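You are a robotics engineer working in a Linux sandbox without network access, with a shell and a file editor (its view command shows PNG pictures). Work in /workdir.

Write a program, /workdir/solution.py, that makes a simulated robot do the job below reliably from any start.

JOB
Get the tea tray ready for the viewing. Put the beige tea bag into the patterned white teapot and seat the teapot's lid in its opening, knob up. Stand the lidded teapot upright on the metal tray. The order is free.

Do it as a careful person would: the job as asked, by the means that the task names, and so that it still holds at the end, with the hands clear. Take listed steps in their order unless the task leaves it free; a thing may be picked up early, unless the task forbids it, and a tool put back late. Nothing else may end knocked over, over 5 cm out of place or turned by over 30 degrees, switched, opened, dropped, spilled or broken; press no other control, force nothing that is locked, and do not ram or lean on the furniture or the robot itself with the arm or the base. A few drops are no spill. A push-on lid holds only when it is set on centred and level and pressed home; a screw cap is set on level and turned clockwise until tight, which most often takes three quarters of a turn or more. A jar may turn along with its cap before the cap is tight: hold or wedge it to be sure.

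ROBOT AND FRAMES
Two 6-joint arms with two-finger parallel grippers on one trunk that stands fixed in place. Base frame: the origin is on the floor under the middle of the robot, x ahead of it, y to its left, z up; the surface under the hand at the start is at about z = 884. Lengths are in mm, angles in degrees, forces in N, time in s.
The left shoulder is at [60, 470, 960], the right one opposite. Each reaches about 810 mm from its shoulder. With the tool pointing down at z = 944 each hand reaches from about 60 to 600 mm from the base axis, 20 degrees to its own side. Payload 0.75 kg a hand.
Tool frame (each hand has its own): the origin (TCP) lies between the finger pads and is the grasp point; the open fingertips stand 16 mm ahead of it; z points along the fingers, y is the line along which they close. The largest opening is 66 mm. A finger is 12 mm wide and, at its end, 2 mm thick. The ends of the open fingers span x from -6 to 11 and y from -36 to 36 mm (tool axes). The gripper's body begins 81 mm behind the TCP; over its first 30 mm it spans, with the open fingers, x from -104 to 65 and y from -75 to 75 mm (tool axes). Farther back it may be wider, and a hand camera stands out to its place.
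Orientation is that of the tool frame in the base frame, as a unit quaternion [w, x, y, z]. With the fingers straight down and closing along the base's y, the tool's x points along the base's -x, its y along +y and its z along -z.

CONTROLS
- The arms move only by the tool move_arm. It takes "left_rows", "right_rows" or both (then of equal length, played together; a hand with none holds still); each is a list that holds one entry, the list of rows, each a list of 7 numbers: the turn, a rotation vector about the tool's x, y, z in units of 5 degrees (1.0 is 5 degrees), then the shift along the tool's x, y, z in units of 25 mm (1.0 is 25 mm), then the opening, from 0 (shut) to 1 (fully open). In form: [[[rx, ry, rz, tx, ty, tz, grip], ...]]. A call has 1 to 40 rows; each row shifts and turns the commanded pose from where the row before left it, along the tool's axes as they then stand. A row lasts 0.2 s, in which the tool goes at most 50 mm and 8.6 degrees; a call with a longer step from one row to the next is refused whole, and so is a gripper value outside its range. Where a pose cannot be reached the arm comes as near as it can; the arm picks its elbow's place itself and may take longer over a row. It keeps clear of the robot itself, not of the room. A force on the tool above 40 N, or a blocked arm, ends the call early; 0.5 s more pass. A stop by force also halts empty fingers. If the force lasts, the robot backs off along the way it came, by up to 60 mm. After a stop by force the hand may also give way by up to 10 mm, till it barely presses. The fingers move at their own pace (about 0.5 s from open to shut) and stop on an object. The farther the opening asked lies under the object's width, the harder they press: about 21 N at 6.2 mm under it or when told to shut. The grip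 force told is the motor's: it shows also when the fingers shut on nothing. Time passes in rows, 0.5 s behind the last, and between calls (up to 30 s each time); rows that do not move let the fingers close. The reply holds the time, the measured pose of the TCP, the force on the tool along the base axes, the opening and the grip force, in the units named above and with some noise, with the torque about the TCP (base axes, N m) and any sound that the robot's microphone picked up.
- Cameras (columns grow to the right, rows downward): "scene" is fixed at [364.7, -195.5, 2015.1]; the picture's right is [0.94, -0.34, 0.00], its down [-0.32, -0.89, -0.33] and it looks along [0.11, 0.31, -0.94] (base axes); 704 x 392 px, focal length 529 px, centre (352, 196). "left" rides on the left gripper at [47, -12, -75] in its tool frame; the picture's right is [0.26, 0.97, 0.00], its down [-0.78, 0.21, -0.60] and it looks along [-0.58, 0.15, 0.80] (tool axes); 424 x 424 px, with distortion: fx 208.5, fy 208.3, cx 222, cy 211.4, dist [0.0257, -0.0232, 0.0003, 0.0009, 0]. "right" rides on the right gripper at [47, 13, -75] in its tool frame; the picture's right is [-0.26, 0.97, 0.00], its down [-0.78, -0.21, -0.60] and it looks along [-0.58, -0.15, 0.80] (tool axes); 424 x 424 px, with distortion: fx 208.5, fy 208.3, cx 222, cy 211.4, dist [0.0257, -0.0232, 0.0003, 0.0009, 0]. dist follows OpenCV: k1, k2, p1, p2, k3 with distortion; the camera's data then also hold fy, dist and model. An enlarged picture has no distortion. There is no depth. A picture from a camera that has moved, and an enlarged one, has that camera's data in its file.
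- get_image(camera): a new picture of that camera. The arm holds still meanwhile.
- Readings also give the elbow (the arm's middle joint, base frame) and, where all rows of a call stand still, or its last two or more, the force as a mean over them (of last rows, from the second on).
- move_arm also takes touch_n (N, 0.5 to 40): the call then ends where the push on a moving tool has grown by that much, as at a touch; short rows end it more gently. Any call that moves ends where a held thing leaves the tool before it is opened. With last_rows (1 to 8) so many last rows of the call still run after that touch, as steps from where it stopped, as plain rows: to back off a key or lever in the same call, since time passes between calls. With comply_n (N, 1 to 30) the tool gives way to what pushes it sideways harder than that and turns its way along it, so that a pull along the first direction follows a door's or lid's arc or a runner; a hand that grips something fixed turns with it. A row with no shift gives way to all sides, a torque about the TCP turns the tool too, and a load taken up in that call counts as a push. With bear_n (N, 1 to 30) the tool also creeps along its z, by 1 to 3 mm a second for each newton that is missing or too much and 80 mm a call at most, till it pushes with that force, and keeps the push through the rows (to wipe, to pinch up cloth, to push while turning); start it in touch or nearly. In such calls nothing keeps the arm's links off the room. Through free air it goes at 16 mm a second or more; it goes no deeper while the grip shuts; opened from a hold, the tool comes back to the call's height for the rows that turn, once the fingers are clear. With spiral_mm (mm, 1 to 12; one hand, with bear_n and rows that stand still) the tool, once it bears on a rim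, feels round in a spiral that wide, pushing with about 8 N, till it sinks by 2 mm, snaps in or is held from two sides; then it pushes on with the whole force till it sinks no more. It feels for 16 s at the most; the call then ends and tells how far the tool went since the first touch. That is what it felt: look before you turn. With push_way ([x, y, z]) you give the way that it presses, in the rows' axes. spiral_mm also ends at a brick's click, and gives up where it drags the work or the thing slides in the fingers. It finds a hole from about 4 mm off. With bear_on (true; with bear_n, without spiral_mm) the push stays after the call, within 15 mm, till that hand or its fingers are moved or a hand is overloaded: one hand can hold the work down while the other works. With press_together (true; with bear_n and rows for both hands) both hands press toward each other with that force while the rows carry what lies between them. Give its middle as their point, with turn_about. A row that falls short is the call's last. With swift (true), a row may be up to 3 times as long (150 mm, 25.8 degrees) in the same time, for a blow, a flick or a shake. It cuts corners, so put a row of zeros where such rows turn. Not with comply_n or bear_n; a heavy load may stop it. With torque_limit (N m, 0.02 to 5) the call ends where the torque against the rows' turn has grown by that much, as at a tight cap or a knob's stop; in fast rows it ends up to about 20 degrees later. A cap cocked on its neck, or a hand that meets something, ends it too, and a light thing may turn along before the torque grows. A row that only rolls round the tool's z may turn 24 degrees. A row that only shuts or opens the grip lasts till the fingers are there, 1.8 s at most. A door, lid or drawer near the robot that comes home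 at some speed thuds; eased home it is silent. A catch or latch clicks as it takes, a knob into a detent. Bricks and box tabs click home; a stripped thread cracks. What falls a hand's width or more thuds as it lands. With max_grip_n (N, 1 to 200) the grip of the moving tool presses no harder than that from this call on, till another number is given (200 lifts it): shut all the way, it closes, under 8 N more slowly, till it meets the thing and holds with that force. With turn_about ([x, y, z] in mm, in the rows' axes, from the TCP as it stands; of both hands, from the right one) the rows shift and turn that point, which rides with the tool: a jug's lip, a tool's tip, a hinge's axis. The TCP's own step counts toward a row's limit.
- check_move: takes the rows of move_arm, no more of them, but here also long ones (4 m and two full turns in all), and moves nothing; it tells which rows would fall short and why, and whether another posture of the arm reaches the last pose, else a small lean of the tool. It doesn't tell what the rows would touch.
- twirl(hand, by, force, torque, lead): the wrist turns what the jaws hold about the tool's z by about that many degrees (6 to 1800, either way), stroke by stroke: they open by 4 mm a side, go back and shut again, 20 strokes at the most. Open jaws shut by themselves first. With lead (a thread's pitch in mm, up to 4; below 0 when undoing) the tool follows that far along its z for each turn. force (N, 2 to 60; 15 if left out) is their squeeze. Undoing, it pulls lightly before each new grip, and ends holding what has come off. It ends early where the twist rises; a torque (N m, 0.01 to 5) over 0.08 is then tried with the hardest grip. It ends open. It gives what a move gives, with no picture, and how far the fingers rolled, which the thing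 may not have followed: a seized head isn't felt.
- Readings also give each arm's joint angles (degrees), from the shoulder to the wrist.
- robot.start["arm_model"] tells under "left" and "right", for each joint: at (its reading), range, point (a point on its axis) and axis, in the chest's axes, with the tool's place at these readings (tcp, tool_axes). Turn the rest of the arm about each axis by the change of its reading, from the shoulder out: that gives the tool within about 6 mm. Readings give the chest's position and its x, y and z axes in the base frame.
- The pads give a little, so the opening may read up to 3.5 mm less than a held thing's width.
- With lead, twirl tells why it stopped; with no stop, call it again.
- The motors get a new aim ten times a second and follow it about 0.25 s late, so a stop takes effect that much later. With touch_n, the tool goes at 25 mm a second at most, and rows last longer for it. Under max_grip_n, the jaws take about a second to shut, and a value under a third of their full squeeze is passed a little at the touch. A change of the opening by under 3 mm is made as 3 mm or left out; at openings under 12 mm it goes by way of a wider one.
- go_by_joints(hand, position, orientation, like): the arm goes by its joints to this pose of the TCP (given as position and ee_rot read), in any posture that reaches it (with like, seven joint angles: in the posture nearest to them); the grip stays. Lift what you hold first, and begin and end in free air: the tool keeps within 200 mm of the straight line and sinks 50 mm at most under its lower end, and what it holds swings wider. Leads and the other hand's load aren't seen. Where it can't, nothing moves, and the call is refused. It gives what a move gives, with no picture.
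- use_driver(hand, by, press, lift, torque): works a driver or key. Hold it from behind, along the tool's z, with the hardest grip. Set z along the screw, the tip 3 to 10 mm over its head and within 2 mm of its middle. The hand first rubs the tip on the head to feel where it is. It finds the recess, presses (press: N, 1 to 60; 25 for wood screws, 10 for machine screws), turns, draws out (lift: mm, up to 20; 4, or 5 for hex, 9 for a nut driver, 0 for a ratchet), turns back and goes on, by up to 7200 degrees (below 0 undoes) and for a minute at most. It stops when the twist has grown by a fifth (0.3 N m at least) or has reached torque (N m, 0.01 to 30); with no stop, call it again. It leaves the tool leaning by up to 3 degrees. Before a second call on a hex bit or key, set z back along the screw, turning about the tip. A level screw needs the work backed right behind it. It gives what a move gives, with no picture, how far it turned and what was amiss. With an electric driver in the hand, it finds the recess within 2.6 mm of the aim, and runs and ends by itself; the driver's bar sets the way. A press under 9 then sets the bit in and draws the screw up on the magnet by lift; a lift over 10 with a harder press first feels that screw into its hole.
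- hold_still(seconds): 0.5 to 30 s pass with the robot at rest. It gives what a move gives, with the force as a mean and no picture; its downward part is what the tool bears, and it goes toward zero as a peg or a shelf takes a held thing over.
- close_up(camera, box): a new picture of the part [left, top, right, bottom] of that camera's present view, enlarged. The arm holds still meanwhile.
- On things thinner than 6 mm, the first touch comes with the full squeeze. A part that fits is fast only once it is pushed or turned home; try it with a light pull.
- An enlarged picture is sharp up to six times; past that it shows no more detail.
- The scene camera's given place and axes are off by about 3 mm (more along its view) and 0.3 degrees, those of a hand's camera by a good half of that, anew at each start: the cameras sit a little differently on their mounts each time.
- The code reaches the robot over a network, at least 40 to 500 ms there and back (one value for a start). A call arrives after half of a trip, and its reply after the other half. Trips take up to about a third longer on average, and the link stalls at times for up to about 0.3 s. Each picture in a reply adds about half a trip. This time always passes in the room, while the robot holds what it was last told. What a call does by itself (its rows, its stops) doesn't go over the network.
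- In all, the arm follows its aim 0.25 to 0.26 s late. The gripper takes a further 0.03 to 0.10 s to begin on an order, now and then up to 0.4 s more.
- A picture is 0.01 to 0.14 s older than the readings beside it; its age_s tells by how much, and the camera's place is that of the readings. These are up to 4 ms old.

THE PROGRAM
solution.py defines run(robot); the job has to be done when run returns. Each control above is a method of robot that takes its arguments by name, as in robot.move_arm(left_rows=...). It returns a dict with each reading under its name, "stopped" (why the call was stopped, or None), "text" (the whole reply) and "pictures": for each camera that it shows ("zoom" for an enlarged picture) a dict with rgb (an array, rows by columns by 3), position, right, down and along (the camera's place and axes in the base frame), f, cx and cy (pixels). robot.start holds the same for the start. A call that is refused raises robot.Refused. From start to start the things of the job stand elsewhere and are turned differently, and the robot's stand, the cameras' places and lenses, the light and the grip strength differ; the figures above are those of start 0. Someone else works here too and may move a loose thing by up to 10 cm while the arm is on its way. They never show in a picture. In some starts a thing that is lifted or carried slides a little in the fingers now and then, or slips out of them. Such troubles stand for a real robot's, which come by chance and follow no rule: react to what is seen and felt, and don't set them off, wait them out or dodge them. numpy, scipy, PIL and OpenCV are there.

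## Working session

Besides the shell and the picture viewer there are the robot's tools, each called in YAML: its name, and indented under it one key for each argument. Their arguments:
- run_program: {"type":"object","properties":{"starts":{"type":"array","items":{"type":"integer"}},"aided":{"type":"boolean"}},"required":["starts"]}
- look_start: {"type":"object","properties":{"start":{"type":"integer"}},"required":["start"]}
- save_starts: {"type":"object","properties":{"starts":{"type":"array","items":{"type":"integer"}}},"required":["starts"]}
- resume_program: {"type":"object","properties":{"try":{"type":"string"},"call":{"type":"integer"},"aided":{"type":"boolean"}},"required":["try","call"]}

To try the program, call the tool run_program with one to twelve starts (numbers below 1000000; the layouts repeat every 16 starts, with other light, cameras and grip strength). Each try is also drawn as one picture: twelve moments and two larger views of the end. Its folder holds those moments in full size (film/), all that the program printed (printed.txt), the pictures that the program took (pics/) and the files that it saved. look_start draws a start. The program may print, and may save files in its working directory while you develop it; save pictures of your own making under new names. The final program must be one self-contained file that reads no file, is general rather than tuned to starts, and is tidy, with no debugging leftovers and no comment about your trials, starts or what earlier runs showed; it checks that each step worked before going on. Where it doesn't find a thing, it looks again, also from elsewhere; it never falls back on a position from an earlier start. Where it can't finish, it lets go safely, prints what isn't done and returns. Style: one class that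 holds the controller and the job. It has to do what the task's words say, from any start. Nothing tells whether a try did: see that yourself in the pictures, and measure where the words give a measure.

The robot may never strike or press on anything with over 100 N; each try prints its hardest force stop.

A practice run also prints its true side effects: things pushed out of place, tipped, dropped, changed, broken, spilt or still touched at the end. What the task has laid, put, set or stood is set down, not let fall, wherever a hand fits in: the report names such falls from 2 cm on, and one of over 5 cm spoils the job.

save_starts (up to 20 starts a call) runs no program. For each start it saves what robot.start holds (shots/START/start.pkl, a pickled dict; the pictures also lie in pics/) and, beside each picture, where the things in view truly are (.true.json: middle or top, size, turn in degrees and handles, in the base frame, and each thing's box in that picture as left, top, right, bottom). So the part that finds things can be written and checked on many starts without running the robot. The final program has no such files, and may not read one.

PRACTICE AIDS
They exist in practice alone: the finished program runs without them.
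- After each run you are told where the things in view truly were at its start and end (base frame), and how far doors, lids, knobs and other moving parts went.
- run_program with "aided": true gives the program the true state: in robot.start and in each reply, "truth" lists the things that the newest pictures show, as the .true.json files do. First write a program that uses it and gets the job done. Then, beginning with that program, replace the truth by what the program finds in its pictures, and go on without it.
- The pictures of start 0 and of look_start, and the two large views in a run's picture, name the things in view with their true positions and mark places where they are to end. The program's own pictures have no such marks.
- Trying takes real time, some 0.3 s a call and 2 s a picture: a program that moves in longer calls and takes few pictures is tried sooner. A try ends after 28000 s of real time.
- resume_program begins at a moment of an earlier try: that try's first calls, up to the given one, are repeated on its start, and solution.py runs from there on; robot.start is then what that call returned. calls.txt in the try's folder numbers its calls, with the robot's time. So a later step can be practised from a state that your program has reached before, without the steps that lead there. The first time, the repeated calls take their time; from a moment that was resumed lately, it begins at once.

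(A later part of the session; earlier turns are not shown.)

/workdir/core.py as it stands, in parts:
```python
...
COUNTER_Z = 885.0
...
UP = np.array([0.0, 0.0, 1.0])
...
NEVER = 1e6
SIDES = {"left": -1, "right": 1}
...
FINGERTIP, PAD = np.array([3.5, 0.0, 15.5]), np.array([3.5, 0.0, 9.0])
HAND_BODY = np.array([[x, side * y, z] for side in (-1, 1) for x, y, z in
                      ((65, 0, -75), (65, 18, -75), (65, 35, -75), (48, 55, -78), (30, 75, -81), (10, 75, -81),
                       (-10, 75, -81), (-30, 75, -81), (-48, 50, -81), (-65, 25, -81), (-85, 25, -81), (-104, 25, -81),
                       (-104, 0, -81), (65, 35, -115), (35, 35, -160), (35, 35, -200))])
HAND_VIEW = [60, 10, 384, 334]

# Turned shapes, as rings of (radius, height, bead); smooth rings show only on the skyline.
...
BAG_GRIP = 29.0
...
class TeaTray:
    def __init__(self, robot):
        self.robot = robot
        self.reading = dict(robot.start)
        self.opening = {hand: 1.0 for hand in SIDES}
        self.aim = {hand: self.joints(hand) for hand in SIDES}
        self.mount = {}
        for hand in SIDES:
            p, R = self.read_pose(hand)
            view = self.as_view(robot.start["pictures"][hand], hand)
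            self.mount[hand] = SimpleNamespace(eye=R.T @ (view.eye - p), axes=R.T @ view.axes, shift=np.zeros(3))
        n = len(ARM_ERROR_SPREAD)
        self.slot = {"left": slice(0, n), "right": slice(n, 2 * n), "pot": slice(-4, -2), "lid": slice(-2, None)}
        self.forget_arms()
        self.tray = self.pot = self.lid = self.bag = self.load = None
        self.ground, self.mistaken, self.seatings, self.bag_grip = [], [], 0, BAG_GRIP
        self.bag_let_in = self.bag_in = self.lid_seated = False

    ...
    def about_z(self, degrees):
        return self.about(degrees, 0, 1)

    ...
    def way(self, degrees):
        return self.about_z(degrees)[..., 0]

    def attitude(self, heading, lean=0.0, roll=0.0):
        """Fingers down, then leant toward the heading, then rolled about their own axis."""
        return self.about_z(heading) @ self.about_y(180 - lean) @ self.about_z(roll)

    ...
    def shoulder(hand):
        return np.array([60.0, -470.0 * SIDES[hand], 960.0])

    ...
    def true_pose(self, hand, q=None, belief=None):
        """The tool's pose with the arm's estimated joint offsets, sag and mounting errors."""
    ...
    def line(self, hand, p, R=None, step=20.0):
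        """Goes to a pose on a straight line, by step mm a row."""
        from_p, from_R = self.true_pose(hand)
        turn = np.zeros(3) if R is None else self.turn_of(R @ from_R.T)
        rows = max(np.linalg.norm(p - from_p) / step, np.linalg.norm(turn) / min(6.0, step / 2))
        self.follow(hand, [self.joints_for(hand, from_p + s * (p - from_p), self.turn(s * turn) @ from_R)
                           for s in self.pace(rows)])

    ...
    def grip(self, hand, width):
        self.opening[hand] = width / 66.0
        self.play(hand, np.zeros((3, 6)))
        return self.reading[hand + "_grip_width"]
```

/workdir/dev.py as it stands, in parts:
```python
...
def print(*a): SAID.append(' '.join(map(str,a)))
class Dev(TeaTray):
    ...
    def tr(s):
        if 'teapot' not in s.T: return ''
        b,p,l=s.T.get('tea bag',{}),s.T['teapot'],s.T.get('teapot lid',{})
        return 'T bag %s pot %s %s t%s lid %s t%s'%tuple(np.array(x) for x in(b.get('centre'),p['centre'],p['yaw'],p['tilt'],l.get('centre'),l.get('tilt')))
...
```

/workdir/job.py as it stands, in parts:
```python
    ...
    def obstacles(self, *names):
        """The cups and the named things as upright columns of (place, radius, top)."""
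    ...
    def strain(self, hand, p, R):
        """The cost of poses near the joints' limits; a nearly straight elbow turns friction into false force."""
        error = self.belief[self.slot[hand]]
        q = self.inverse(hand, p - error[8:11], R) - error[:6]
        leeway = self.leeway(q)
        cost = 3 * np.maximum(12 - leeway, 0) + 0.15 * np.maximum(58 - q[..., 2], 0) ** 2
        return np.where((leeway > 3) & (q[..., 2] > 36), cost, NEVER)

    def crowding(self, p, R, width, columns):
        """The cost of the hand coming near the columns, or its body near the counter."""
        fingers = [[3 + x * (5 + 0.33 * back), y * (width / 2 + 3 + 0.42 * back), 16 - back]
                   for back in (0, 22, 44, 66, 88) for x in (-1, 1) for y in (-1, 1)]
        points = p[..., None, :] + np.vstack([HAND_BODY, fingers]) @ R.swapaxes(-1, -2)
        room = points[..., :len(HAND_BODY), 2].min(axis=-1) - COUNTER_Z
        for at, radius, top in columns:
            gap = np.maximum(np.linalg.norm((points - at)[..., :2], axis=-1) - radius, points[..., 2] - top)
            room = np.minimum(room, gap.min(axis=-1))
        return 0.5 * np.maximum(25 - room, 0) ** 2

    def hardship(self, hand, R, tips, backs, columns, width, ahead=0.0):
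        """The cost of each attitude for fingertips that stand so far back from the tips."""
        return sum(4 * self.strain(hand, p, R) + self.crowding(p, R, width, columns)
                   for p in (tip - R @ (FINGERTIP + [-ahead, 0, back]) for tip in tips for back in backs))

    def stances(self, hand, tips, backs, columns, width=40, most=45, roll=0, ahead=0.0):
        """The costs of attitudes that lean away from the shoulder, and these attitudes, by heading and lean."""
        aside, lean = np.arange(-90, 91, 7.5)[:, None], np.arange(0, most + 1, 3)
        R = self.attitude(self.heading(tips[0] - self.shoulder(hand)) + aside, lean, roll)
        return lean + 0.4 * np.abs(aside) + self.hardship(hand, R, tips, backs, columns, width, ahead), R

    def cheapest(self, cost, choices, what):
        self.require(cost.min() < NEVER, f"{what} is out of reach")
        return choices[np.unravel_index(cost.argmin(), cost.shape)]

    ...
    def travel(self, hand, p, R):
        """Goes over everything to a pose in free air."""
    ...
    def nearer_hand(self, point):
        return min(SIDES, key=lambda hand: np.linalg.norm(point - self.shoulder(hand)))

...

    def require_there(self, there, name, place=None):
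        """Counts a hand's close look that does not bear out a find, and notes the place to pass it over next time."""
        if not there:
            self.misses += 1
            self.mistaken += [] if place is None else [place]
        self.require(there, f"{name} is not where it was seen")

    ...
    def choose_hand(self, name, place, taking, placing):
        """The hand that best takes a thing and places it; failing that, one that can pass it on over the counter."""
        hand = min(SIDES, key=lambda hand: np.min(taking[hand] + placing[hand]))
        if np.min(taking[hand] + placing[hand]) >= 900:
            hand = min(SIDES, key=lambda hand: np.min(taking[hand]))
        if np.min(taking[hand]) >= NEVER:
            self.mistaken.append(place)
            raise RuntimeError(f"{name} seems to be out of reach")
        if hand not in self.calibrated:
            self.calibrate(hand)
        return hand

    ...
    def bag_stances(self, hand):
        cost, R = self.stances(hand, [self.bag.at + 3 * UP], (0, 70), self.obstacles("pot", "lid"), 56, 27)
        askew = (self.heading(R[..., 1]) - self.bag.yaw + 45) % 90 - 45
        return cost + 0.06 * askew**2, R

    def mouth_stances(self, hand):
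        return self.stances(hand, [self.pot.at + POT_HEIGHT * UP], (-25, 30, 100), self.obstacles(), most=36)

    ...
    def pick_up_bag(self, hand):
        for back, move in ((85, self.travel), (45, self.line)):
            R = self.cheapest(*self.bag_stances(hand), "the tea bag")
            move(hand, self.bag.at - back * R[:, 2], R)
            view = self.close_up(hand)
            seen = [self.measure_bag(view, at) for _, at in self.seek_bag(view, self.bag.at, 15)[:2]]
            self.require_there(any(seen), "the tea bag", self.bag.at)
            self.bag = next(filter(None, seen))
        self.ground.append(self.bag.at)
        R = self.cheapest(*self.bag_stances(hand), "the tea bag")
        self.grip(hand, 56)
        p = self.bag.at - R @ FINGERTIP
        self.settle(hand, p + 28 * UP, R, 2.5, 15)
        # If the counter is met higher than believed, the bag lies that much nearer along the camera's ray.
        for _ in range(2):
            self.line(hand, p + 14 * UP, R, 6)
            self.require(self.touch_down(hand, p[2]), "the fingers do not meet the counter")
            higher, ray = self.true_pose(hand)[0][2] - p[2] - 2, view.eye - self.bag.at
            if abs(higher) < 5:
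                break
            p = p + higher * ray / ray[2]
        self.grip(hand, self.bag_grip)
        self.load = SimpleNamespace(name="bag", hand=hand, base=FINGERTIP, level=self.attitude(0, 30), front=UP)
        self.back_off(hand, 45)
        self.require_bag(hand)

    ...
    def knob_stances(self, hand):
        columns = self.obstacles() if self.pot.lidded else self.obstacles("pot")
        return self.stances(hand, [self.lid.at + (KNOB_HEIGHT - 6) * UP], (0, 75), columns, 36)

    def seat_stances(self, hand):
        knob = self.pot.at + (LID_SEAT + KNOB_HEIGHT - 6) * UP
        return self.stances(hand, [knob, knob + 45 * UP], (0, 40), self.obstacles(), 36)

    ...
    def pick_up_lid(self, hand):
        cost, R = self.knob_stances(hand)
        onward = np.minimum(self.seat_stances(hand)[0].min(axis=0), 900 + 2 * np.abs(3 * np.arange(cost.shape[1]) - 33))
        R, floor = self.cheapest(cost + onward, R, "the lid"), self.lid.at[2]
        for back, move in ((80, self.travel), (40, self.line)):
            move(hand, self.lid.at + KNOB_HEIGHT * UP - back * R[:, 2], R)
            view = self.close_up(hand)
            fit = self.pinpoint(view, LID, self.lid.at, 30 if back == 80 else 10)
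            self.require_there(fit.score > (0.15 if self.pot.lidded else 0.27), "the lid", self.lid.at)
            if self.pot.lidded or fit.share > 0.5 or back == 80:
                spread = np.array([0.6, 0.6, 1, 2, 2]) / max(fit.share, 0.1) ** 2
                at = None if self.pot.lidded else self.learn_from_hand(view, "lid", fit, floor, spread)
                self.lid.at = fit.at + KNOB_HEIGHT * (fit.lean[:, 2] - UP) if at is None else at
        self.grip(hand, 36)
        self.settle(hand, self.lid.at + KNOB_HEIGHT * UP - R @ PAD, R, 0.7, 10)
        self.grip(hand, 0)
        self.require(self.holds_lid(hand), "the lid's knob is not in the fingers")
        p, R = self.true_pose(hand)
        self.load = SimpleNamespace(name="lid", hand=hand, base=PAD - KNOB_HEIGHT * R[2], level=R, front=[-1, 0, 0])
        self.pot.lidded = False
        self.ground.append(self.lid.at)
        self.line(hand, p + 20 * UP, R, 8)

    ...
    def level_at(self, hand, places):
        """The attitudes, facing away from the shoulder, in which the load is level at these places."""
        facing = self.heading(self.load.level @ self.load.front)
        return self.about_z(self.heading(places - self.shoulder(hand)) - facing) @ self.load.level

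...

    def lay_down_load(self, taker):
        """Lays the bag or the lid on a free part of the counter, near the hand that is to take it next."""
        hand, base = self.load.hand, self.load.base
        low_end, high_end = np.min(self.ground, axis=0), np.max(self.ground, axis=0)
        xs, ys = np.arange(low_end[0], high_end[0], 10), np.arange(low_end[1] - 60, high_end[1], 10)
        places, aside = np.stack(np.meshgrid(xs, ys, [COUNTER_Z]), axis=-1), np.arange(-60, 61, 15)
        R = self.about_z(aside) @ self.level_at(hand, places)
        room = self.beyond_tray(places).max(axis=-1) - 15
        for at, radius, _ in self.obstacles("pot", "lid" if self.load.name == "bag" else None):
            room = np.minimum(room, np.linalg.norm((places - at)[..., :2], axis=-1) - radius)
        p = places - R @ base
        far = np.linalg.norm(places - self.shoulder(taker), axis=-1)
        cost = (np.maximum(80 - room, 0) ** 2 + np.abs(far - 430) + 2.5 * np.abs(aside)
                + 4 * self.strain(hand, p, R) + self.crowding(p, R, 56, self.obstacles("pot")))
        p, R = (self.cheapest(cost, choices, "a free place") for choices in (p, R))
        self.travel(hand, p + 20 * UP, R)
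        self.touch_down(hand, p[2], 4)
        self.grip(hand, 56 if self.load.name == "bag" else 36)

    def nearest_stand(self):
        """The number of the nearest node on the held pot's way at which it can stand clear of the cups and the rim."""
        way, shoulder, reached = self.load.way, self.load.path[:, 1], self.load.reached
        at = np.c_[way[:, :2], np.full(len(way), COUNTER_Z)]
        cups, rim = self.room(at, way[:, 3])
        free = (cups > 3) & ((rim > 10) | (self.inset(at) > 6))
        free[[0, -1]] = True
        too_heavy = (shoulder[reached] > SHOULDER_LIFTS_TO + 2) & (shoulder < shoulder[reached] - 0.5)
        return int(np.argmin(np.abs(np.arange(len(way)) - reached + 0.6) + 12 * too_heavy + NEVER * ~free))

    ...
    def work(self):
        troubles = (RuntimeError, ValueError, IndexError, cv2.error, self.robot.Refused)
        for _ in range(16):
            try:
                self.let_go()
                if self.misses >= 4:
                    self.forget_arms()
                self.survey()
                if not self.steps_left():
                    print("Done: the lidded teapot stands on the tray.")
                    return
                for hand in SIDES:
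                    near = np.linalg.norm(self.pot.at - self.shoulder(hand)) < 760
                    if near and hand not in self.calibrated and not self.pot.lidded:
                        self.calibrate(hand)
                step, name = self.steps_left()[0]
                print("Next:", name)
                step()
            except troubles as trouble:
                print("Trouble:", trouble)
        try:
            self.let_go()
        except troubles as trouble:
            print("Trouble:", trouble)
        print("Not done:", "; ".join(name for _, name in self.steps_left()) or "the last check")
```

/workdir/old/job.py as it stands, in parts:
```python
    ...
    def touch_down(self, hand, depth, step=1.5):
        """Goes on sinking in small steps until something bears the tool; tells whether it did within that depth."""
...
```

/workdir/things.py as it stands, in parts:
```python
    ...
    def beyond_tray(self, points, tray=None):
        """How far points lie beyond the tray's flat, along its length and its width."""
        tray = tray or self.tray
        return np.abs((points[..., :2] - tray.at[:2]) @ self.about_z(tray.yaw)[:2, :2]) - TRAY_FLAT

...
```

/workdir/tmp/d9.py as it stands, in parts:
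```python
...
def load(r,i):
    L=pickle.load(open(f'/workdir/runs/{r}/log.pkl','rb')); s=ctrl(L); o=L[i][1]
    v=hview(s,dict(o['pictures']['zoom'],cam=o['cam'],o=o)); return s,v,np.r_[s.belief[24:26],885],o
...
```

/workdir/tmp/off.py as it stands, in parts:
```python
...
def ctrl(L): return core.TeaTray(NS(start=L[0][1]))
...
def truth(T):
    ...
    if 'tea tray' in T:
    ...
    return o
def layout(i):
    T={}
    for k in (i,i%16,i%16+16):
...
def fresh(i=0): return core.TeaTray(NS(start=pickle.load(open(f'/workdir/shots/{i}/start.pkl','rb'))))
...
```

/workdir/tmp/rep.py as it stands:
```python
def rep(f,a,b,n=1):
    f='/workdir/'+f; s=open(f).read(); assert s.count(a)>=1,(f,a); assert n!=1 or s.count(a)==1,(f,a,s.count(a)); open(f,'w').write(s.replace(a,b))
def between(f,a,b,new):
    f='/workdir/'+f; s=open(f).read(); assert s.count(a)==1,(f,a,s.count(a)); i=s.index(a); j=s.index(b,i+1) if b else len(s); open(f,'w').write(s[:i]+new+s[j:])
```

View /workdir/tmp/v.png

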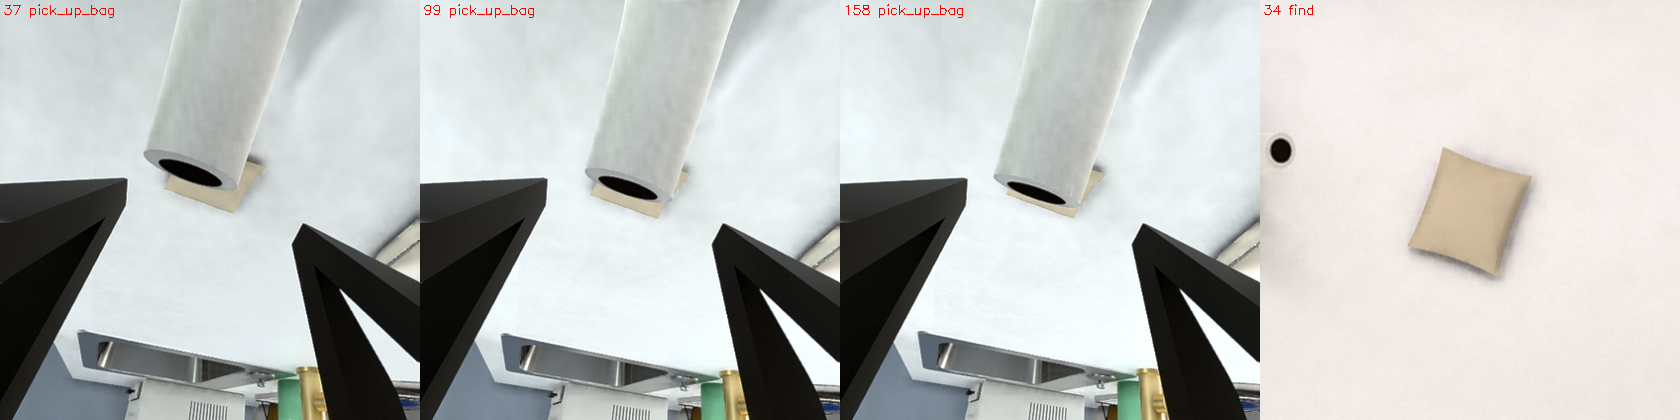

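```bash
cd /workdir/tmp && cat r10.py; cat > x2.py <<'EOF'
from off import *
np.set_printoptions(precision=0,suppress=True,linewidth=220)
L=pickle.load(open('/workdir/runs/041_start184/log.pkl','rb')); s=ctrl(L)
o=L[37][1]; s.belief=o['belief']; tr=truth(o['T'])
s.pot=NS(at=np.array([335,148.8,885]),yaw=90,lidded=False); s.tray=NS(at=tr.tray,yaw=tr.tray_yaw,cups=tr.cups,columns=[(c+[7,-2,0],44,951) for c in tr.cups]); s.bag=NS(at=np.array([356.5,-21.5,885]),yaw=70)
for h in SIDES:
    c,R=s.bag_stances(h); i=np.unravel_index(c.argmin(),c.shape); print(h,c.min(),'aside',np.arange(-90,91,7.5)[i[0]],'lean',i[1]*3,'mouth',s.mouth_stances(h)[0].min())
    if h=='left': print(np.minimum(c,9999))
for k in (36,37,526,527): 
    oo=L[k][1]
    if 'left_position' in oo: print(k,oo['left_position'],Rotation.from_quat(np.roll(oo['left_ee_rot'],-1)).as_matrix().round(2).T.tolist())
EOF
python3 x2.py; grep "pick_up_bag\|tea bag" ../runs/0{27_start104,30_start120,34_start136,35_start152,37_start152,38_start168}/notes.txt | cut -c1-150
```

```text
from off import *
import sys
for r in runs(*sys.argv[1:]):
    L=pickle.load(open(f'/workdir/runs/{r}/log.pkl','rb')); s=ctrl(L)
    for i,(k,o) in enumerate(L):
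        if k=='move' and o['tag']=='pick_up_bag':
            h='left' if 'left_rows' in o['args'] else 'right'; rows=np.array(o['args'][h+'_rows'][0])
            if rows[0,6]>.5 or rows[:,:6].any(): continue
            s.belief=o['belief']; s.reading.update(o); p,R=s.true_pose(h); tr=truth(o['T'])
            cols=[(np.r_[o['belief'][-4:-2],885]+a*way(tr.yaw),rad,885+top) for a,rad,top in POT_COLUMNS]
            c=s.crowding(p,R,56,cols); nxt=[x[1] for x in L[i:] if x[0]=='pic'][0]
            mv=np.linalg.norm(np.array(nxt['T']['teapot']['centre'])-o['T']['teapot']['centre'])
            if c>3 or mv>0: print(r,i,h,'room %.0f'%(25-np.sqrt(2*c)),'moved %.0f'%mv,'spout tip in tool',((cols[-1][0]+98*UP-p)@R).round(),'rim',((cols[0][0]+93*UP-p)@R).round())
left 370.6262502410348 aside -30.0 lean 24 mouth 0.0
[[9999. 9999. 9999. 9999. 9999. 9999. 9999. 9999. 9999. 9999.]
 [9999. 9999. 9999. 9999. 9999. 9999. 9999. 9999. 9999. 9999.]
 [9999. 9999. 9999. 9999. 9999. 9999. 9999. 9999.  952.  796.]
 [9999. 9999. 9999. 9999. 9999. 1027.  918.  947.  862.  742.]
 [9999. 9999. 9999. 9999.  969.  739.  641.  678.  805.  910.]
 [9999. 9999. 9999. 9999.  782.  710.  640.  601.  597.  677.]
 [9999. 9999. 9999.  807.  572.  457.  454.  503.  630.  854.]
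 [9999. 9999. 9999.  779.  602.  478.  416.  381.  463.  633.]
 [9999. 9999. 9999.  764.  726.  612.  506.  418.  371.  518.]
 [9999. 9999. 9999.  569.  516.  501.  461.  404.  378.  522.]
 [9999. 9999.  847.  688.  735.  749.  635.  534.  450.  548.]
 [9999. 9999.  828.  649.  630.  618.  561.  491.  437.  581.]
 [9999. 9999.  879.  719.  681.  612.  523.  449.  435.  586.]
 [9999. 9999.  971.  769.  615.  523.  466.  437.  533.  692.]
 [9999. 9999.  924.  594.  461.  456.  518.  555.  592.  640.]
 [9999. 9999. 9999.  688.  686.  674.  630.  596.  589.  729.]
 [9999. 9999. 9999.  822.  620.  543.  586.  685.  841.  909.]
 [9999. 9999. 9999.  880.  751.  630.  669.  728.  665.  582.]
 [9999. 9999. 9999.  819.  681.  579.  577.  607.  561.  484.]
 [9999. 9999. 9999. 9999.  631.  545.  542.  454.  437.  496.]
 [9999. 9999. 9999. 9999.  747.  587.  455.  440.  459.  423.]
 [9999. 9999. 9999. 9999. 9999.  736.  626.  546.  480.  470.]
 [9999. 9999. 9999. 9999. 9999. 9999. 9999. 9999.  760.  628.]
 [9999. 9999. 9999. 9999. 9999. 9999. 9999. 9999. 9999. 9999.]
 [9999. 9999. 9999. 9999. 9999. 9999. 9999. 9999. 9999. 9999.]]
right 23.52015225508889 aside 7.5 lean 18 mouth 4000191.851507291
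36 [346.8, 10.8, 954.2] [[-0.11, 0.93, -0.35], [0.99, 0.12, 0.01], [0.05, -0.35, -0.94]]
526 [339.1, -24.7, 906.5] [[-0.87, 0.02, -0.49], [0.01, 1.0, 0.03], [0.49, 0.02, -0.87]]
527 [338.7, -28.0, 906.2] [[-0.87, 0.02, -0.49], [0.01, 1.0, 0.02], [0.49, 0.01, -0.87]]
../runs/027_start104/notes.txt:#60 pick_up_bag left w1.2 f23 q2 61 lean 22
../runs/030_start120/notes.txt:#57 pick_up_bag left w2.4 f9 q2 59 lean 21
../runs/034_start136/notes.txt:#56 pick_up_bag left w27.8 f0 q2 61 lean 21
../runs/035_start152/notes.txt:#59    heard: rip ['pick_up_bag']
../runs/035_start152/notes.txt:#61 pick_up_bag left w27.5 f0 q2 61 lean 23
../runs/037_start152/notes.txt:#59 pick_up_bag left w29.7 f0 q2 77 lean 26
../runs/037_start152/notes.txt:#118 pick_up_bag left w27.5 f0 q2 88 lean 15grep: ../runs/038_start168/notes.txt: No such file or directory
```

```bash
cd /workdir/tmp && cp ../job.py job_b.py && cp ../core.py core_b.py && cat > e_c.py <<'EOF'
from rep import *
rep('job.py','''        """The cost of the hand coming near the columns, or its body near the counter."""
''','''        """The cost of the hand or its camera's sight coming near the columns, or its body near the counter."""
''')
rep('job.py','''np.vstack([HAND_BODY, fingers])''','''np.vstack([HAND_BODY, SIGHT_LINE, fingers])''')
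rep('job.py','''        return 0.5 * np.maximum(25 - room, 0) ** 2
''','''        return 0.5 * np.maximum(25 - room, 0) ** 2 + 15 * np.maximum(10 - room, 0) ** 2
''')
rep('core.py','''HAND_VIEW = [60, 10, 384, 334]
''','''SIGHT_LINE = np.linspace([47, 0, -75], FINGERTIP, 5)[:-1]
HAND_VIEW = [60, 10, 384, 334]
''')
rep('job.py','''        return lean + 0.4 * np.abs(aside) + self.hardship(hand, R, tips, backs, columns, width, ahead), R
''','''        cost = lean + 0.4 * np.abs(aside) + self.hardship(hand, R, tips, backs, columns, width, ahead)
        for place, blind in self.blind[hand]:
            cost += 300 * (np.linalg.norm(tips[0] - place) < 50) * (np.sum(R * blind, axis=(-1, -2)) > 2.8)
        return cost, R
''')
rep('job.py','''    def require_there(self, there, name, place=None):
        """Counts a hand's close look that does not bear out a find, and notes the place to pass it over next time."""
        if not there:
            self.misses += 1
            self.mistaken += [] if place is None else [place]
''','''    def require_there(self, there, name, hand=None, place=None):
        """Counts a close look that does not bear out a find; next, other places and other attitudes are tried."""
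        if not there:
            self.misses += 1
            if hand:
                self.mistaken.append(place)
                self.blind[hand].append((place, self.true_pose(hand)[1]))
''')
rep('job.py','''"the tea bag", self.bag.at)''','''"the tea bag", hand, self.bag.at)''')
rep('job.py','''"the lid", self.lid.at)
            if self.pot''','''"the lid", hand, self.lid.at)
            if self.pot''')
rep('core.py','''        self.ground, self.mistaken, self.seatings, self.bag_grip = [], [], 0, BAG_GRIP
''','''        self.ground, self.mistaken, self.blind = [], [], {hand: [] for hand in SIDES}
        self.seatings, self.bag_grip = 0, BAG_GRIP
''')
rep('job.py','for _ in range(16):','for _ in range(24):')
EOF
python3 e_c.py && cat > x3.py <<'EOF'
from off import *
rng=np.random.default_rng(0)
def room(s,h,c,R,tip,backs,cols,w):
    i=np.unravel_index(c.argmin(),c.shape); R=R[i]; r=99
    for back in np.arange(0,86,5):
        p=tip-R@(FINGERTIP+[0,0,back]); 
        fingers = [[3 + x * (5 + 0.33 * b), y * (w / 2 + 3 + 0.42 * b), 16 - b] for b in range(0,89,11) for x in (-1, 1) for y in (-1, 1)]
        P=p+np.vstack([HAND_BODY,fingers,np.linspace([47, 0, -75], FINGERTIP+[0,0,back], 15)])@R.T
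        for at,rad,top in cols: r=min(r,np.maximum(np.linalg.norm((P-at)[:,:2],axis=1)-rad,P[:,2]-top).min())
    return r
st={'bag':[], 'lid':[]}
for k in range(16):
    tr=layout(k); s=fresh(0); line=[]
    for n in range(13):
        d=np.zeros(3) if n==0 else rng.uniform(60,100)*way(rng.uniform(0,360))
        s.pot=NS(at=np.r_[tr.pot[:2],885]+d,yaw=tr.yaw,lidded=False); s.tray=NS(at=tr.tray,yaw=tr.tray_yaw,cups=tr.cups,columns=[(c,44,951) for c in tr.cups])
        if s.pot.at[0]<270 or s.beyond_tray(s.pot.at).max()<70 or np.linalg.norm(s.pot.at-tr.bag)<85: continue
        s.bag=NS(at=tr.bag,yaw=0); s.lid=NS(at=np.r_[tr.lid[:2],885])
        T={h:s.bag_stances(h)[0].min() for h in SIDES}; P={h:s.mouth_stances(h)[0].min() for h in SIDES}
        h=min(SIDES,key=lambda h:T[h]+P[h]); direct=T[h]+P[h]<900
        if not direct: h=min(SIDES,key=T.get)
        r=room(s,h,*s.bag_stances(h),tr.bag+3*UP,0,s.obstacles('pot','lid'),56); st['bag'].append((r,P[h]<NEVER))
        T={h:s.knob_stances(h)[0].min(axis=0) for h in SIDES}; P2={h:s.seat_stances(h)[0].min(axis=0) for h in SIDES}
        g=min(SIDES,key=lambda h:np.min(T[h]+P2[h])); d2=np.min(T[g]+P2[g])<900
        if not d2: g=min(SIDES,key=lambda h:T[h].min())
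        r2=room(s,g,*s.knob_stances(g),s.lid.at+22*UP,0,s.obstacles('pot'),36); st['lid'].append((r2,P2[g].min()<NEVER))
        line.append('%s%s%d/%s%s%d'%(h[0],'' if P[h]<NEVER else '*',r,g[0],'' if P2[g].min()<NEVER else '*',r2))
    print(k,' '.join(line))
for n,v in st.items(): v=np.array(v); print(n,len(v),'room<5',(v[:,0]<5).sum(),'<10',(v[:,0]<10).sum(),'relay',(v[:,1]==0).sum())
EOF
echo OLD; PARTS="tmp/core_b.py sight.py things.py tmp/job_b.py" python3 x3.py; echo NEW; python3 x3.py
```

```text
OLD
0 l1/l75 l40/l22 l8/l92 l-5/l99 l-7/l99 l30/l33 l6/l99 l28/l51 l6/l52 r27/l99
1 r86/l99 r99/l99 r24/l99 r99/l99 r24/l99 r99/l99 r42/l99 r99/l99 r99/l99 r99/l99 r43/l99 r45/l99
2 r63/l52 r23/l52 r*99/l52 r*99/l52 r24/l52 r*83/l52 r*99/l52 r69/l52 r32/l52 r37/l52 r*99/l52
3 r22/l77 r22/l99 r31/l51 r23/l99 r40/l66 r34/l89 r23/l99 r28/l99
4 l23/l36 l27/l51 l89/l23 l19/l57 l24/l50 l20/l57 l-3/l57 l40/l36 l36/l36 l43/l49 l60/l26 l58/l26
5 r55/l55 r81/l57 r59/l99 r*91/l21 r*99/l25 r87/l31 r52/l99 r55/l99 r82/l49 r25/l99 r99/l40 r35/l99 r*69/l21
6 r*99/l99 r*43/l99 r47/l99 r32/l99 r*99/l83 r99/l99 r77/l99 r*99/l51 r*99/l91 r*71/l99 r*99/l44 r37/l99
7 r52/l99 r24/l99 r58/l99 r19/l99 r25/l99 r20/l99 r58/l99 r36/l99 r58/l99 r22/l99
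8 l-2/l40 r9/l52 l39/l27 r7/l52 l32/l22 r16/l52 l29/l24
9 l97/l99 l29/l99 l99/l49 l99/l85 l99/l40 l99/l36 l40/l99 l49/l99 l81/l99
10 l55/l99 l35/l99 l20/l99 l15/l99 r22/l99 l78/l99 r22/l99 l99/l97
11 l99/l58 l99/l49 l99/l25 l99/l77 l69/l99 l72/l99 l99/l92 l99/l99 l56/l99 l51/l99 l63/l99
12 l32/l99 l56/l99 l49/l99 l58/l99 r64/l99 l19/l99 r22/l99 r22/l99 r22/l99 r22/l99 l58/l80 l58/l99
13 l22/l99 l27/l99 l50/l99 l53/l74 l1/l99 l13/l99 l46/l99 l48/l88 l39/l99 l62/l68 l19/l99 l5/l99
14 l6/l99 r25/l99 r21/l99 r19/l99 l23/l99 r25/l99 l37/l99 r9/l99 l27/l81 l5/l99 l34/l65
15 r26/l52 l32/l26 l34/l45 l32/l18 l32/l23 r14/l52 l32/l32 l32/l24
bag 166 room<5 6 <10 15 relay 15
lid 166 room<5 0 <10 0 relay 0
NEW
0 l1/l75 l40/l22 l10/l92 r*22/l99 r*24/l99 l30/l33 l6/l99 l28/l51 l6/l52 r27/l99
1 r86/l99 r99/l99 r24/l99 r99/l99 r24/l99 r99/l99 r42/l99 r99/l99 r99/l99 r99/l99 r43/l99 r45/l99
2 r63/l52 r23/l52 r*99/l52 r*99/l52 r24/l52 r*83/l52 r*99/l52 r69/l52 r32/l52 r37/l52 r*99/l52
3 r22/l77 r22/l99 r31/l51 r23/l99 r40/l66 r34/l89 r23/l99 r28/l99
4 l23/l36 l27/l51 l89/l23 l19/l57 l24/l50 l20/l57 r*27/l57 l40/l36 l36/l36 l43/l49 l60/l26 l58/l26
5 r55/l55 r81/l57 r59/l99 r*91/l21 r*99/l25 r87/l31 r52/l99 r55/l99 r82/l49 r25/l99 r99/l40 r35/l99 r*69/l21
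6 r*99/l99 r*43/l99 r47/l99 r32/l99 r*99/l83 r99/l99 r77/l99 r*99/l51 r*99/l91 r*71/l99 r*99/l44 r37/l99
7 r52/l99 r24/l99 r58/l99 r19/l99 r25/l99 r20/l99 r58/l99 r36/l99 r58/l99 r22/l99
8 r*24/l40 r9/l52 l39/l27 r8/l52 l32/l22 r16/l52 l29/l24
9 l97/l99 l29/l99 l99/l49 l99/l85 l99/l40 l99/l36 l40/l99 l49/l99 l81/l99
10 l55/l99 l35/l99 l20/l99 l15/l99 r22/l99 l78/l99 r22/l99 l99/l97
11 l99/l58 l99/l49 l99/l25 l99/l77 l69/l99 l72/l99 l99/l92 l99/l99 l56/l99 l51/l99 l63/l99
12 l32/l99 l56/l99 l49/l99 l58/l99 r64/l99 l19/l99 r22/l99 r22/l99 r22/l99 r22/l99 l58/l80 l58/l99
13 l22/l99 l27/l99 l50/l99 l53/l74 r*24/l99 l13/l99 l46/l99 l48/l88 l39/l99 l62/l68 l19/l99 l5/l99
14 l6/l99 r25/l99 r21/l99 r19/l99 l23/l99 r25/l99 l37/l99 r9/l99 l27/l81 l9/l99 l34/l65
15 r26/l52 l32/l26 l34/l45 l32/l18 l32/l23 r14/l52 l32/l32 l32/l24
bag 166 room<5 1 <10 9 relay 20
lid 166 room<5 0 <10 0 relay 0
```

```bash
cd /workdir/tmp && python3 - <<'EOF'
s=open('x3.py').read()
s=s.replace("        T={h:s.knob_stances","        if r<12 or T[h]+P[h]>350 and P[h]<NEVER: print('  ',k,n,h,'room %.0f'%r,{x:(round(min(T[x],9999)),round(min(P[x],9999))) for x in SIDES})\n        T={h:s.knob_stances")
s=s.replace("    print(k,' '.join(line))\n","")
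s=s.replace("        line.append","        if np.min(T[g]+P2[g])>350: print('     lid',k,n,g,round(np.min(T[g]+P2[g])))\n        line.append")
open('x4.py','w').write(s)
EOF
python3 x4.py
```

```text
   0 0 left room 2 {'left': (187, 12), 'right': (37, 9999)}
   0 2 left room 11 {'left': (269, 18), 'right': (37, 9999)}
   0 9 left room 6 {'left': (104, 3), 'right': (37, 107)}
   0 11 left room 7 {'left': (57, 12), 'right': (37, 9999)}
   2 10 right room 37 {'left': (9999, 30), 'right': (15, 410)}
   8 3 right room 10 {'left': (3035, 6), 'right': (94, 33)}
   8 9 right room 8 {'left': (7537, 8), 'right': (388, 27)}
   13 12 left room 6 {'left': (445, 24), 'right': (33, 9999)}
   14 0 left room 6 {'left': (445, 0), 'right': (33, 9999)}
   14 9 right room 9 {'left': (4155, 6), 'right': (253, 27)}
   14 11 left room 10 {'left': (205, 15), 'right': (39, 402)}
bag 166 room<5 1 <10 9 relay 20
lid 166 room<5 0 <10 0 relay 0
```

```bash
cd /workdir/tmp && python3 - <<'EOF'
from rep import *
rep('job.py','[self.bag.at + 3 * UP], (0, 70),','[self.bag.at + 3 * UP], (0, 30, 70),')
rep('job.py','placing[hand]) >= 900:','placing[hand]) > 550:')
EOF
sed -i 's/<900/<550/g' x3.py x4.py; python3 x4.py; python3 x3.py | cut -c1-60
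```

```text
   0 2 left room 8 {'left': (282, 18), 'right': (37, 9999)}
   2 10 right room 37 {'left': (9999, 30), 'right': (15, 410)}
   8 3 right room 10 {'left': (4209, 6), 'right': (102, 33)}
   8 9 right room 8 {'left': (9999, 8), 'right': (430, 27)}
   13 12 left room 6 {'left': (491, 24), 'right': (33, 9999)}
   14 0 left room 6 {'left': (478, 0), 'right': (33, 9999)}
   14 9 right room 9 {'left': (4414, 6), 'right': (256, 27)}
   14 11 left room 5 {'left': (227, 15), 'right': (39, 402)}
bag 166 room<5 0 <10 7 relay 21
lid 166 room<5 0 <10 0 relay 0
0 r*39/l75 l40/l22 l8/l92 r*22/l99 r*24/l99 l30/l33 r51/l99 
1 r86/l99 r99/l99 r24/l99 r99/l99 r24/l99 r99/l99 r42/l99 r9
2 r63/l52 r23/l52 r*99/l52 r*99/l52 r24/l52 r*83/l52 r*99/l5
3 r22/l77 r22/l99 r31/l51 r23/l99 r40/l66 r34/l89 r23/l99 r2
4 l23/l36 l27/l51 l89/l23 l19/l57 l24/l50 l20/l57 r*27/l57 l
5 r55/l55 r81/l57 r59/l99 r*91/l21 r*99/l25 r87/l31 r52/l99 
6 r*99/l99 r*43/l99 r47/l99 r32/l99 r*99/l83 r99/l99 r77/l99
7 r52/l99 r24/l99 r58/l99 r19/l99 r25/l99 r20/l99 r58/l99 r3
8 r*24/l40 r9/l52 l39/l27 r8/l52 l32/l22 r16/l52 l29/l24
9 l98/l99 l31/l99 l99/l49 l99/l85 l99/l40 l99/l36 l40/l99 l4
10 l55/l99 l35/l99 l20/l99 l19/l99 r22/l99 l78/l99 r22/l99 l
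11 l99/l58 l99/l49 l99/l25 l99/l77 l69/l99 l72/l99 l99/l92 l
12 l33/l99 l58/l99 l49/l99 l69/l99 r64/l99 l19/l99 r22/l99 r
13 l22/l99 l27/l99 l50/l99 l53/l74 r*24/l99 l15/l99 l46/l99 
14 l6/l99 r25/l99 r21/l99 r19/l99 l23/l99 r25/l99 l37/l99 r9
15 r26/l52 l32/l26 l34/l45 l32/l18 l32/l23 r14/l52 l32/l32 l
bag 166 room<5 0 <10 7 relay 21
lid 166 room<5 0 <10 0 relay 0
```

```bash
cd /workdir/tmp && cat > x5.py <<'EOF'
from off import *
rng=np.random.default_rng(1); bad=0; N=0
for k in range(16):
    tr=layout(k); s=fresh(0); line=[]
    for n in range(40):
        d=np.zeros(3) if n==0 else rng.uniform(60,100)*way(rng.uniform(0,360))
        s.pot=NS(at=np.r_[tr.pot[:2],885]+d,yaw=tr.yaw,lidded=False); s.tray=NS(at=tr.tray,yaw=tr.tray_yaw,cups=tr.cups,columns=[(c,44,951) for c in tr.cups])
        if s.pot.at[0]<270 or s.beyond_tray(s.pot.at).max()<70 or np.linalg.norm(s.pot.at-tr.bag)<85: continue
        s.bag=NS(at=tr.bag,yaw=0); s.lid=None
        s.ground=[np.r_[tr.pot[:2],885],s.pot.at,s.tray.at]
        hist=[]
        for hop in range(4):
            T={h:s.bag_stances(h)[0].min() for h in SIDES}; P={h:s.mouth_stances(h)[0].min() for h in SIDES}
            h=min(SIDES,key=lambda h:T[h]+P[h])
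            if T[h]+P[h]>550: h=min(SIDES,key=T.get)
            hist.append('%s(%d,%d)%s'%(h[0],min(T[h],9999),min(P[h],9999),s.bag.at[:2].round()))
            if P[h]<NEVER: break
            s.ground.append(s.bag.at); s.load=NS(name='bag',hand=h,base=FINGERTIP,level=s.attitude(0,30),front=UP); got=[]
            s.travel=lambda hand,p,R: got.append(p+R@FINGERTIP); s.touch_down=s.grip=lambda *a:None
            s.lay_down_load(s.nearer_hand(s.pot.at)); s.bag=NS(at=np.r_[got[0][:2],885],yaw=0)
        N+=len(hist)>1
        if len(hist)>2 or T[h]+P[h]>300 or (n==0 and len(hist)>1): print(k,n,'pot',s.pot.at[:2].round(),'lid',tr.lid[:2],*hist)
print(N)
EOF
python3 x5.py
```

```text
0 0 pot [442. 145.] lid [464. 381.] r(36,9999)[450. -20.] r(38,9999)[442.   0.] r(38,9999)[442.   0.] r(38,9999)[442.   0.]
0 1 pot [518. 121.] lid [464. 381.] r(36,9999)[450. -20.] r(34,9999)[442. -40.] r(34,9999)[442. -40.] r(34,9999)[442. -40.]
0 2 pot [504. 124.] lid [464. 381.] r(36,9999)[450. -20.] r(32,9999)[442. -40.] r(32,9999)[442. -40.] r(32,9999)[442. -40.]
0 7 pot [459.  74.] lid [464. 381.] r(94,9999)[450. -20.] r(36,9999)[442. -80.] r(36,9999)[442. -80.] r(36,9999)[442. -80.]
0 15 pot [507. 133.] lid [464. 381.] r(36,9999)[450. -20.] r(33,9999)[442. -30.] r(33,9999)[442. -30.] r(33,9999)[442. -30.]
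0 18 pot [515. 103.] lid [464. 381.] r(42,9999)[450. -20.] r(32,9999)[442. -60.] r(32,9999)[442. -60.] r(32,9999)[442. -60.]
0 21 pot [493.  77.] lid [464. 381.] r(79,9999)[450. -20.] r(36,9999)[472. -80.] r(33,9999)[442. -90.] r(33,9999)[442. -90.]
0 25 pot [470.  85.] lid [464. 381.] r(61,9999)[450. -20.] r(36,9999)[452. -70.] r(36,9999)[452. -70.] r(36,9999)[452. -70.]
0 27 pot [464.  81.] lid [464. 381.] r(67,9999)[450. -20.] r(36,9999)[452. -70.] r(36,9999)[452. -70.] r(36,9999)[452. -70.]
0 29 pot [502.  73.] lid [464. 381.] r(62,9999)[450. -20.] r(39,9999)[492. -80.] r(33,9999)[442. -90.] r(33,9999)[442. -90.]
0 31 pot [513. 148.] lid [464. 381.] l(317,20)[450. -20.]
0 35 pot [532. 124.] lid [464. 381.] l(307,24)[450. -20.]
0 39 pot [518. 103.] lid [464. 381.] r(42,9999)[450. -20.] r(34,9999)[442. -60.] r(34,9999)[442. -60.] r(34,9999)[442. -60.]
2 5 pot [406. 142.] lid [419. 431.] r(15,9999)[ 450. -170.] r(33,9999)[416. -30.] r(33,9999)[416. -30.] r(33,9999)[416. -30.]
2 6 pot [506.  39.] lid [419. 431.] r(15,9999)[ 450. -170.] r(32,9999)[ 435. -130.] r(32,9999)[ 435. -130.] r(32,9999)[ 435. -130.]
2 7 pot [503.  62.] lid [419. 431.] r(15,9999)[ 450. -170.] r(32,9999)[ 435. -110.] r(32,9999)[ 435. -110.] r(32,9999)[ 435. -110.]
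2 8 pot [377. 136.] lid [419. 431.] r(15,9999)[ 450. -170.] r(32,9999)[377. -40.] r(32,9999)[377. -40.] r(32,9999)[377. -40.]
2 9 pot [372. 125.] lid [419. 431.] r(15,318)[ 450. -170.]
2 12 pot [413. 163.] lid [419. 431.] r(15,9999)[ 450. -170.] r(34,9999)[423. -10.] r(34,9999)[423. -10.] r(34,9999)[423. -10.]
2 15 pot [415. 124.] lid [419. 431.] r(15,9999)[ 450. -170.] r(33,9999)[415. -50.] r(33,9999)[415. -50.] r(33,9999)[415. -50.]
2 16 pot [427. 166.] lid [419. 431.] r(15,9999)[ 450. -170.] r(34,9999)[427. -10.] r(34,9999)[427. -10.] r(34,9999)[427. -10.]
2 22 pot [446. 131.] lid [419. 431.] r(15,9999)[ 450. -170.] r(34,9999)[435. -50.] r(34,9999)[435. -50.] r(34,9999)[435. -50.]
2 26 pot [415. 148.] lid [419. 431.] r(15,9999)[ 450. -170.] r(33,9999)[415. -30.] r(33,9999)[415. -30.] r(33,9999)[415. -30.]
2 27 pot [434. 158.] lid [419. 431.] r(15,9999)[ 450. -170.] r(33,9999)[434. -20.] r(33,9999)[434. -20.] r(33,9999)[434. -20.]
2 28 pot [496.  52.] lid [419. 431.] r(15,9999)[ 450. -170.] r(35,9999)[ 435. -120.] r(35,9999)[ 435. -120.] r(35,9999)[ 435. -120.]
2 31 pot [459. 123.] lid [419. 431.] r(15,9999)[ 450. -170.] r(32,9999)[435. -60.] r(32,9999)[435. -60.] r(32,9999)[435. -60.]
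2 33 pot [498.  47.] lid [419. 431.] r(15,9999)[ 450. -170.] r(32,9999)[ 435. -130.] r(32,9999)[ 435. -130.] r(32,9999)[ 435. -130.]
2 36 pot [482. 120.] lid [419. 431.] r(15,9999)[ 450. -170.] r(33,9999)[435. -60.] r(33,9999)[435. -60.] r(33,9999)[435. -60.]
2 37 pot [463. 122.] lid [419. 431.] r(15,9999)[ 450. -170.] r(31,9999)[435. -60.] r(31,9999)[435. -60.] r(31,9999)[435. -60.]
4 12 pot [414. 130.] lid [364. 352.] l(355,9)[400.  30.]
4 34 pot [426. 117.] lid [364. 352.] l(454,12)[400.  30.]
5 3 pot [346. 139.] lid [453. 276.] r(17,343)[ 400. -120.]
5 5 pot [354. 135.] lid [453. 276.] r(17,344)[ 400. -120.]
5 8 pot [388. 153.] lid [453. 276.] r(17,9999)[ 400. -120.] l(359,3)[370.   0.]
5 12 pot [452.  86.] lid [453. 276.] r(18,9999)[ 400. -120.] l(285,18)[370. -80.]
5 13 pot [386. 128.] lid [453. 276.] r(17,9999)[ 400. -120.] r(28,9999)[390. -10.] r(28,9999)[390. -10.] r(28,9999)[390. -10.]
5 20 pot [414. 134.] lid [453. 276.] r(17,9999)[ 400. -120.] l(373,9)[370. -30.]
5 24 pot [401. 156.] lid [453. 276.] r(17,9999)[ 400. -120.] l(363,5)[380.   0.]
5 30 pot [387. 159.] lid [453. 276.] r(17,9999)[ 400. -120.] l(349,3)[390.  20.]
5 35 pot [401. 117.] lid [453. 276.] r(17,9999)[ 400. -120.] r(32,9999)[370. -40.] r(32,9999)[370. -40.] r(32,9999)[370. -40.]
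6 0 pot [333. 167.] lid [383. 465.] r(17,9999)[ 400. -120.] l(69,0)[333. -10.]
6 12 pot [388. 117.] lid [383. 465.] r(17,347)[ 400. -120.]
8 0 pot [328. 150.] lid [309. 354.] r(30,9999)[350. -20.] l(118,0)[328. -40.]
8 30 pot [318.  73.] lid [309. 354.] r(291,27)[350. -20.]
13 7 pot [476.  61.] lid [421. 416.] r(36,414)[400. -20.]
14 0 pot [350. 150.] lid [342. 452.] l(477,0)[400. -20.]
14 4 pot [310.  61.] lid [342. 452.] r(313,24)[400. -20.]
14 33 pot [373.  67.] lid [342. 452.] r(297,32)[400. -20.]
68
```

```bash
cd /workdir/tmp && python3 - <<'EOF'
from rep import *
between('job.py','    def lay_down_load(self, taker):','    def nearest_stand','''    def lay_down_load(self, taker):
        """Lays the bag or the lid on a free part of the counter, where the hand that is to take it next gets at it."""
        hand, base = self.load.hand, self.load.base
        low_end, high_end = np.min(self.ground, axis=0), np.max(self.ground, axis=0)
        places = np.array([[[x, y, COUNTER_Z]] for x in np.arange(low_end[0], high_end[0], 15)
                           for y in np.arange(low_end[1] - 60, high_end[1], 15)])
        columns, aside = self.obstacles("pot", "lid" if self.load.name == "bag" else None), np.arange(-60, 61, 15)
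        room = self.beyond_tray(places).max(axis=-1) - 15
        for at, radius, _ in columns:
            room = np.minimum(room, np.linalg.norm((places - at)[..., :2], axis=-1) - radius)
        R = self.about_z(aside) @ self.level_at(hand, places)
        p = places - R @ base
        far = np.linalg.norm(places - self.shoulder(taker), axis=-1)
        cost = (np.maximum(80 - room, 0) ** 2 + np.abs(far - 430) + 2.5 * np.abs(aside)
                + 4 * self.strain(hand, p, R) + self.crowding(p, R, 56, self.obstacles("pot")))
        for i in np.flatnonzero(cost.min(axis=1) < cost.min() + 2000):
            cost[i] += min(self.stances(taker, places[i], (0, 30, 70), columns, 56, 27)[0].min(), 2000)
        p, R = (self.cheapest(cost, choices, "a free place") for choices in (p, R))
        self.travel(hand, p + 20 * UP, R)
        self.touch_down(hand, p[2], 4)
        self.grip(hand, 56 if self.load.name == "bag" else 36)

''')
s=open('x5.py').read().replace("print(N)","print(N,time.time()-t0)").replace("bad=0;","t0=time.time();").replace('range(40)','range(24)')
open('x5.py','w').write(s)
EOF
timeout 570 python3 x5.py
```

```text
0 0 pot [442. 145.] lid [464. 381.] r(36,9999)[450. -20.] l(151,12)[442. -50.]
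0 1 pot [518. 121.] lid [464. 381.] r(36,9999)[450. -20.] l(320,24)[442. -50.]
0 2 pot [504. 124.] lid [464. 381.] r(36,9999)[450. -20.] l(404,21)[442. -50.]
0 7 pot [459.  74.] lid [464. 381.] r(94,9999)[450. -20.] r(36,9999)[442. -80.] r(36,9999)[442. -80.] r(36,9999)[442. -80.]
0 18 pot [515. 103.] lid [464. 381.] r(42,9999)[450. -20.] r(28,9999)[442. -80.] r(28,9999)[442. -80.] r(28,9999)[442. -80.]
0 21 pot [493.  77.] lid [464. 381.] r(79,9999)[450. -20.] r(36,9999)[472. -80.] r(33,9999)[442. -95.] r(33,9999)[442. -95.]
1 10 pot [363. 130.] lid [439. 389.] r(14,322)[ 400. -220.]
2 8 pot [462. 144.] lid [419. 431.] r(15,9999)[ 450. -170.] l(363,14)[435. -50.]
2 10 pot [498.  98.] lid [419. 431.] r(15,9999)[ 450. -170.] r(33,9999)[435. -80.] r(33,9999)[435. -80.] r(33,9999)[435. -80.]
2 18 pot [454. 128.] lid [419. 431.] r(15,9999)[ 450. -170.] r(27,9999)[435. -80.] r(27,9999)[435. -80.] r(27,9999)[435. -80.]
2 19 pot [407. 132.] lid [419. 431.] r(15,9999)[ 450. -170.] l(363,9)[407. -95.]
4 5 pot [387. 119.] lid [364. 352.] r(37,391)[400.  30.]
4 21 pot [369. 129.] lid [364. 352.] r(34,394)[400.  30.]
5 14 pot [423.  96.] lid [453. 276.] r(17,331)[ 400. -120.]
6 0 pot [333. 167.] lid [383. 465.] r(17,9999)[ 400. -120.] l(44,0)[438.  45.]
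8 0 pot [328. 150.] lid [309. 354.] r(30,9999)[350. -20.] l(32,0)[328. -80.]
14 0 pot [350. 150.] lid [342. 452.] l(477,0)[400. -20.]
14 11 pot [365.  59.] lid [342. 452.] r(450,29)[400. -20.]
42 128.84633922576904
```

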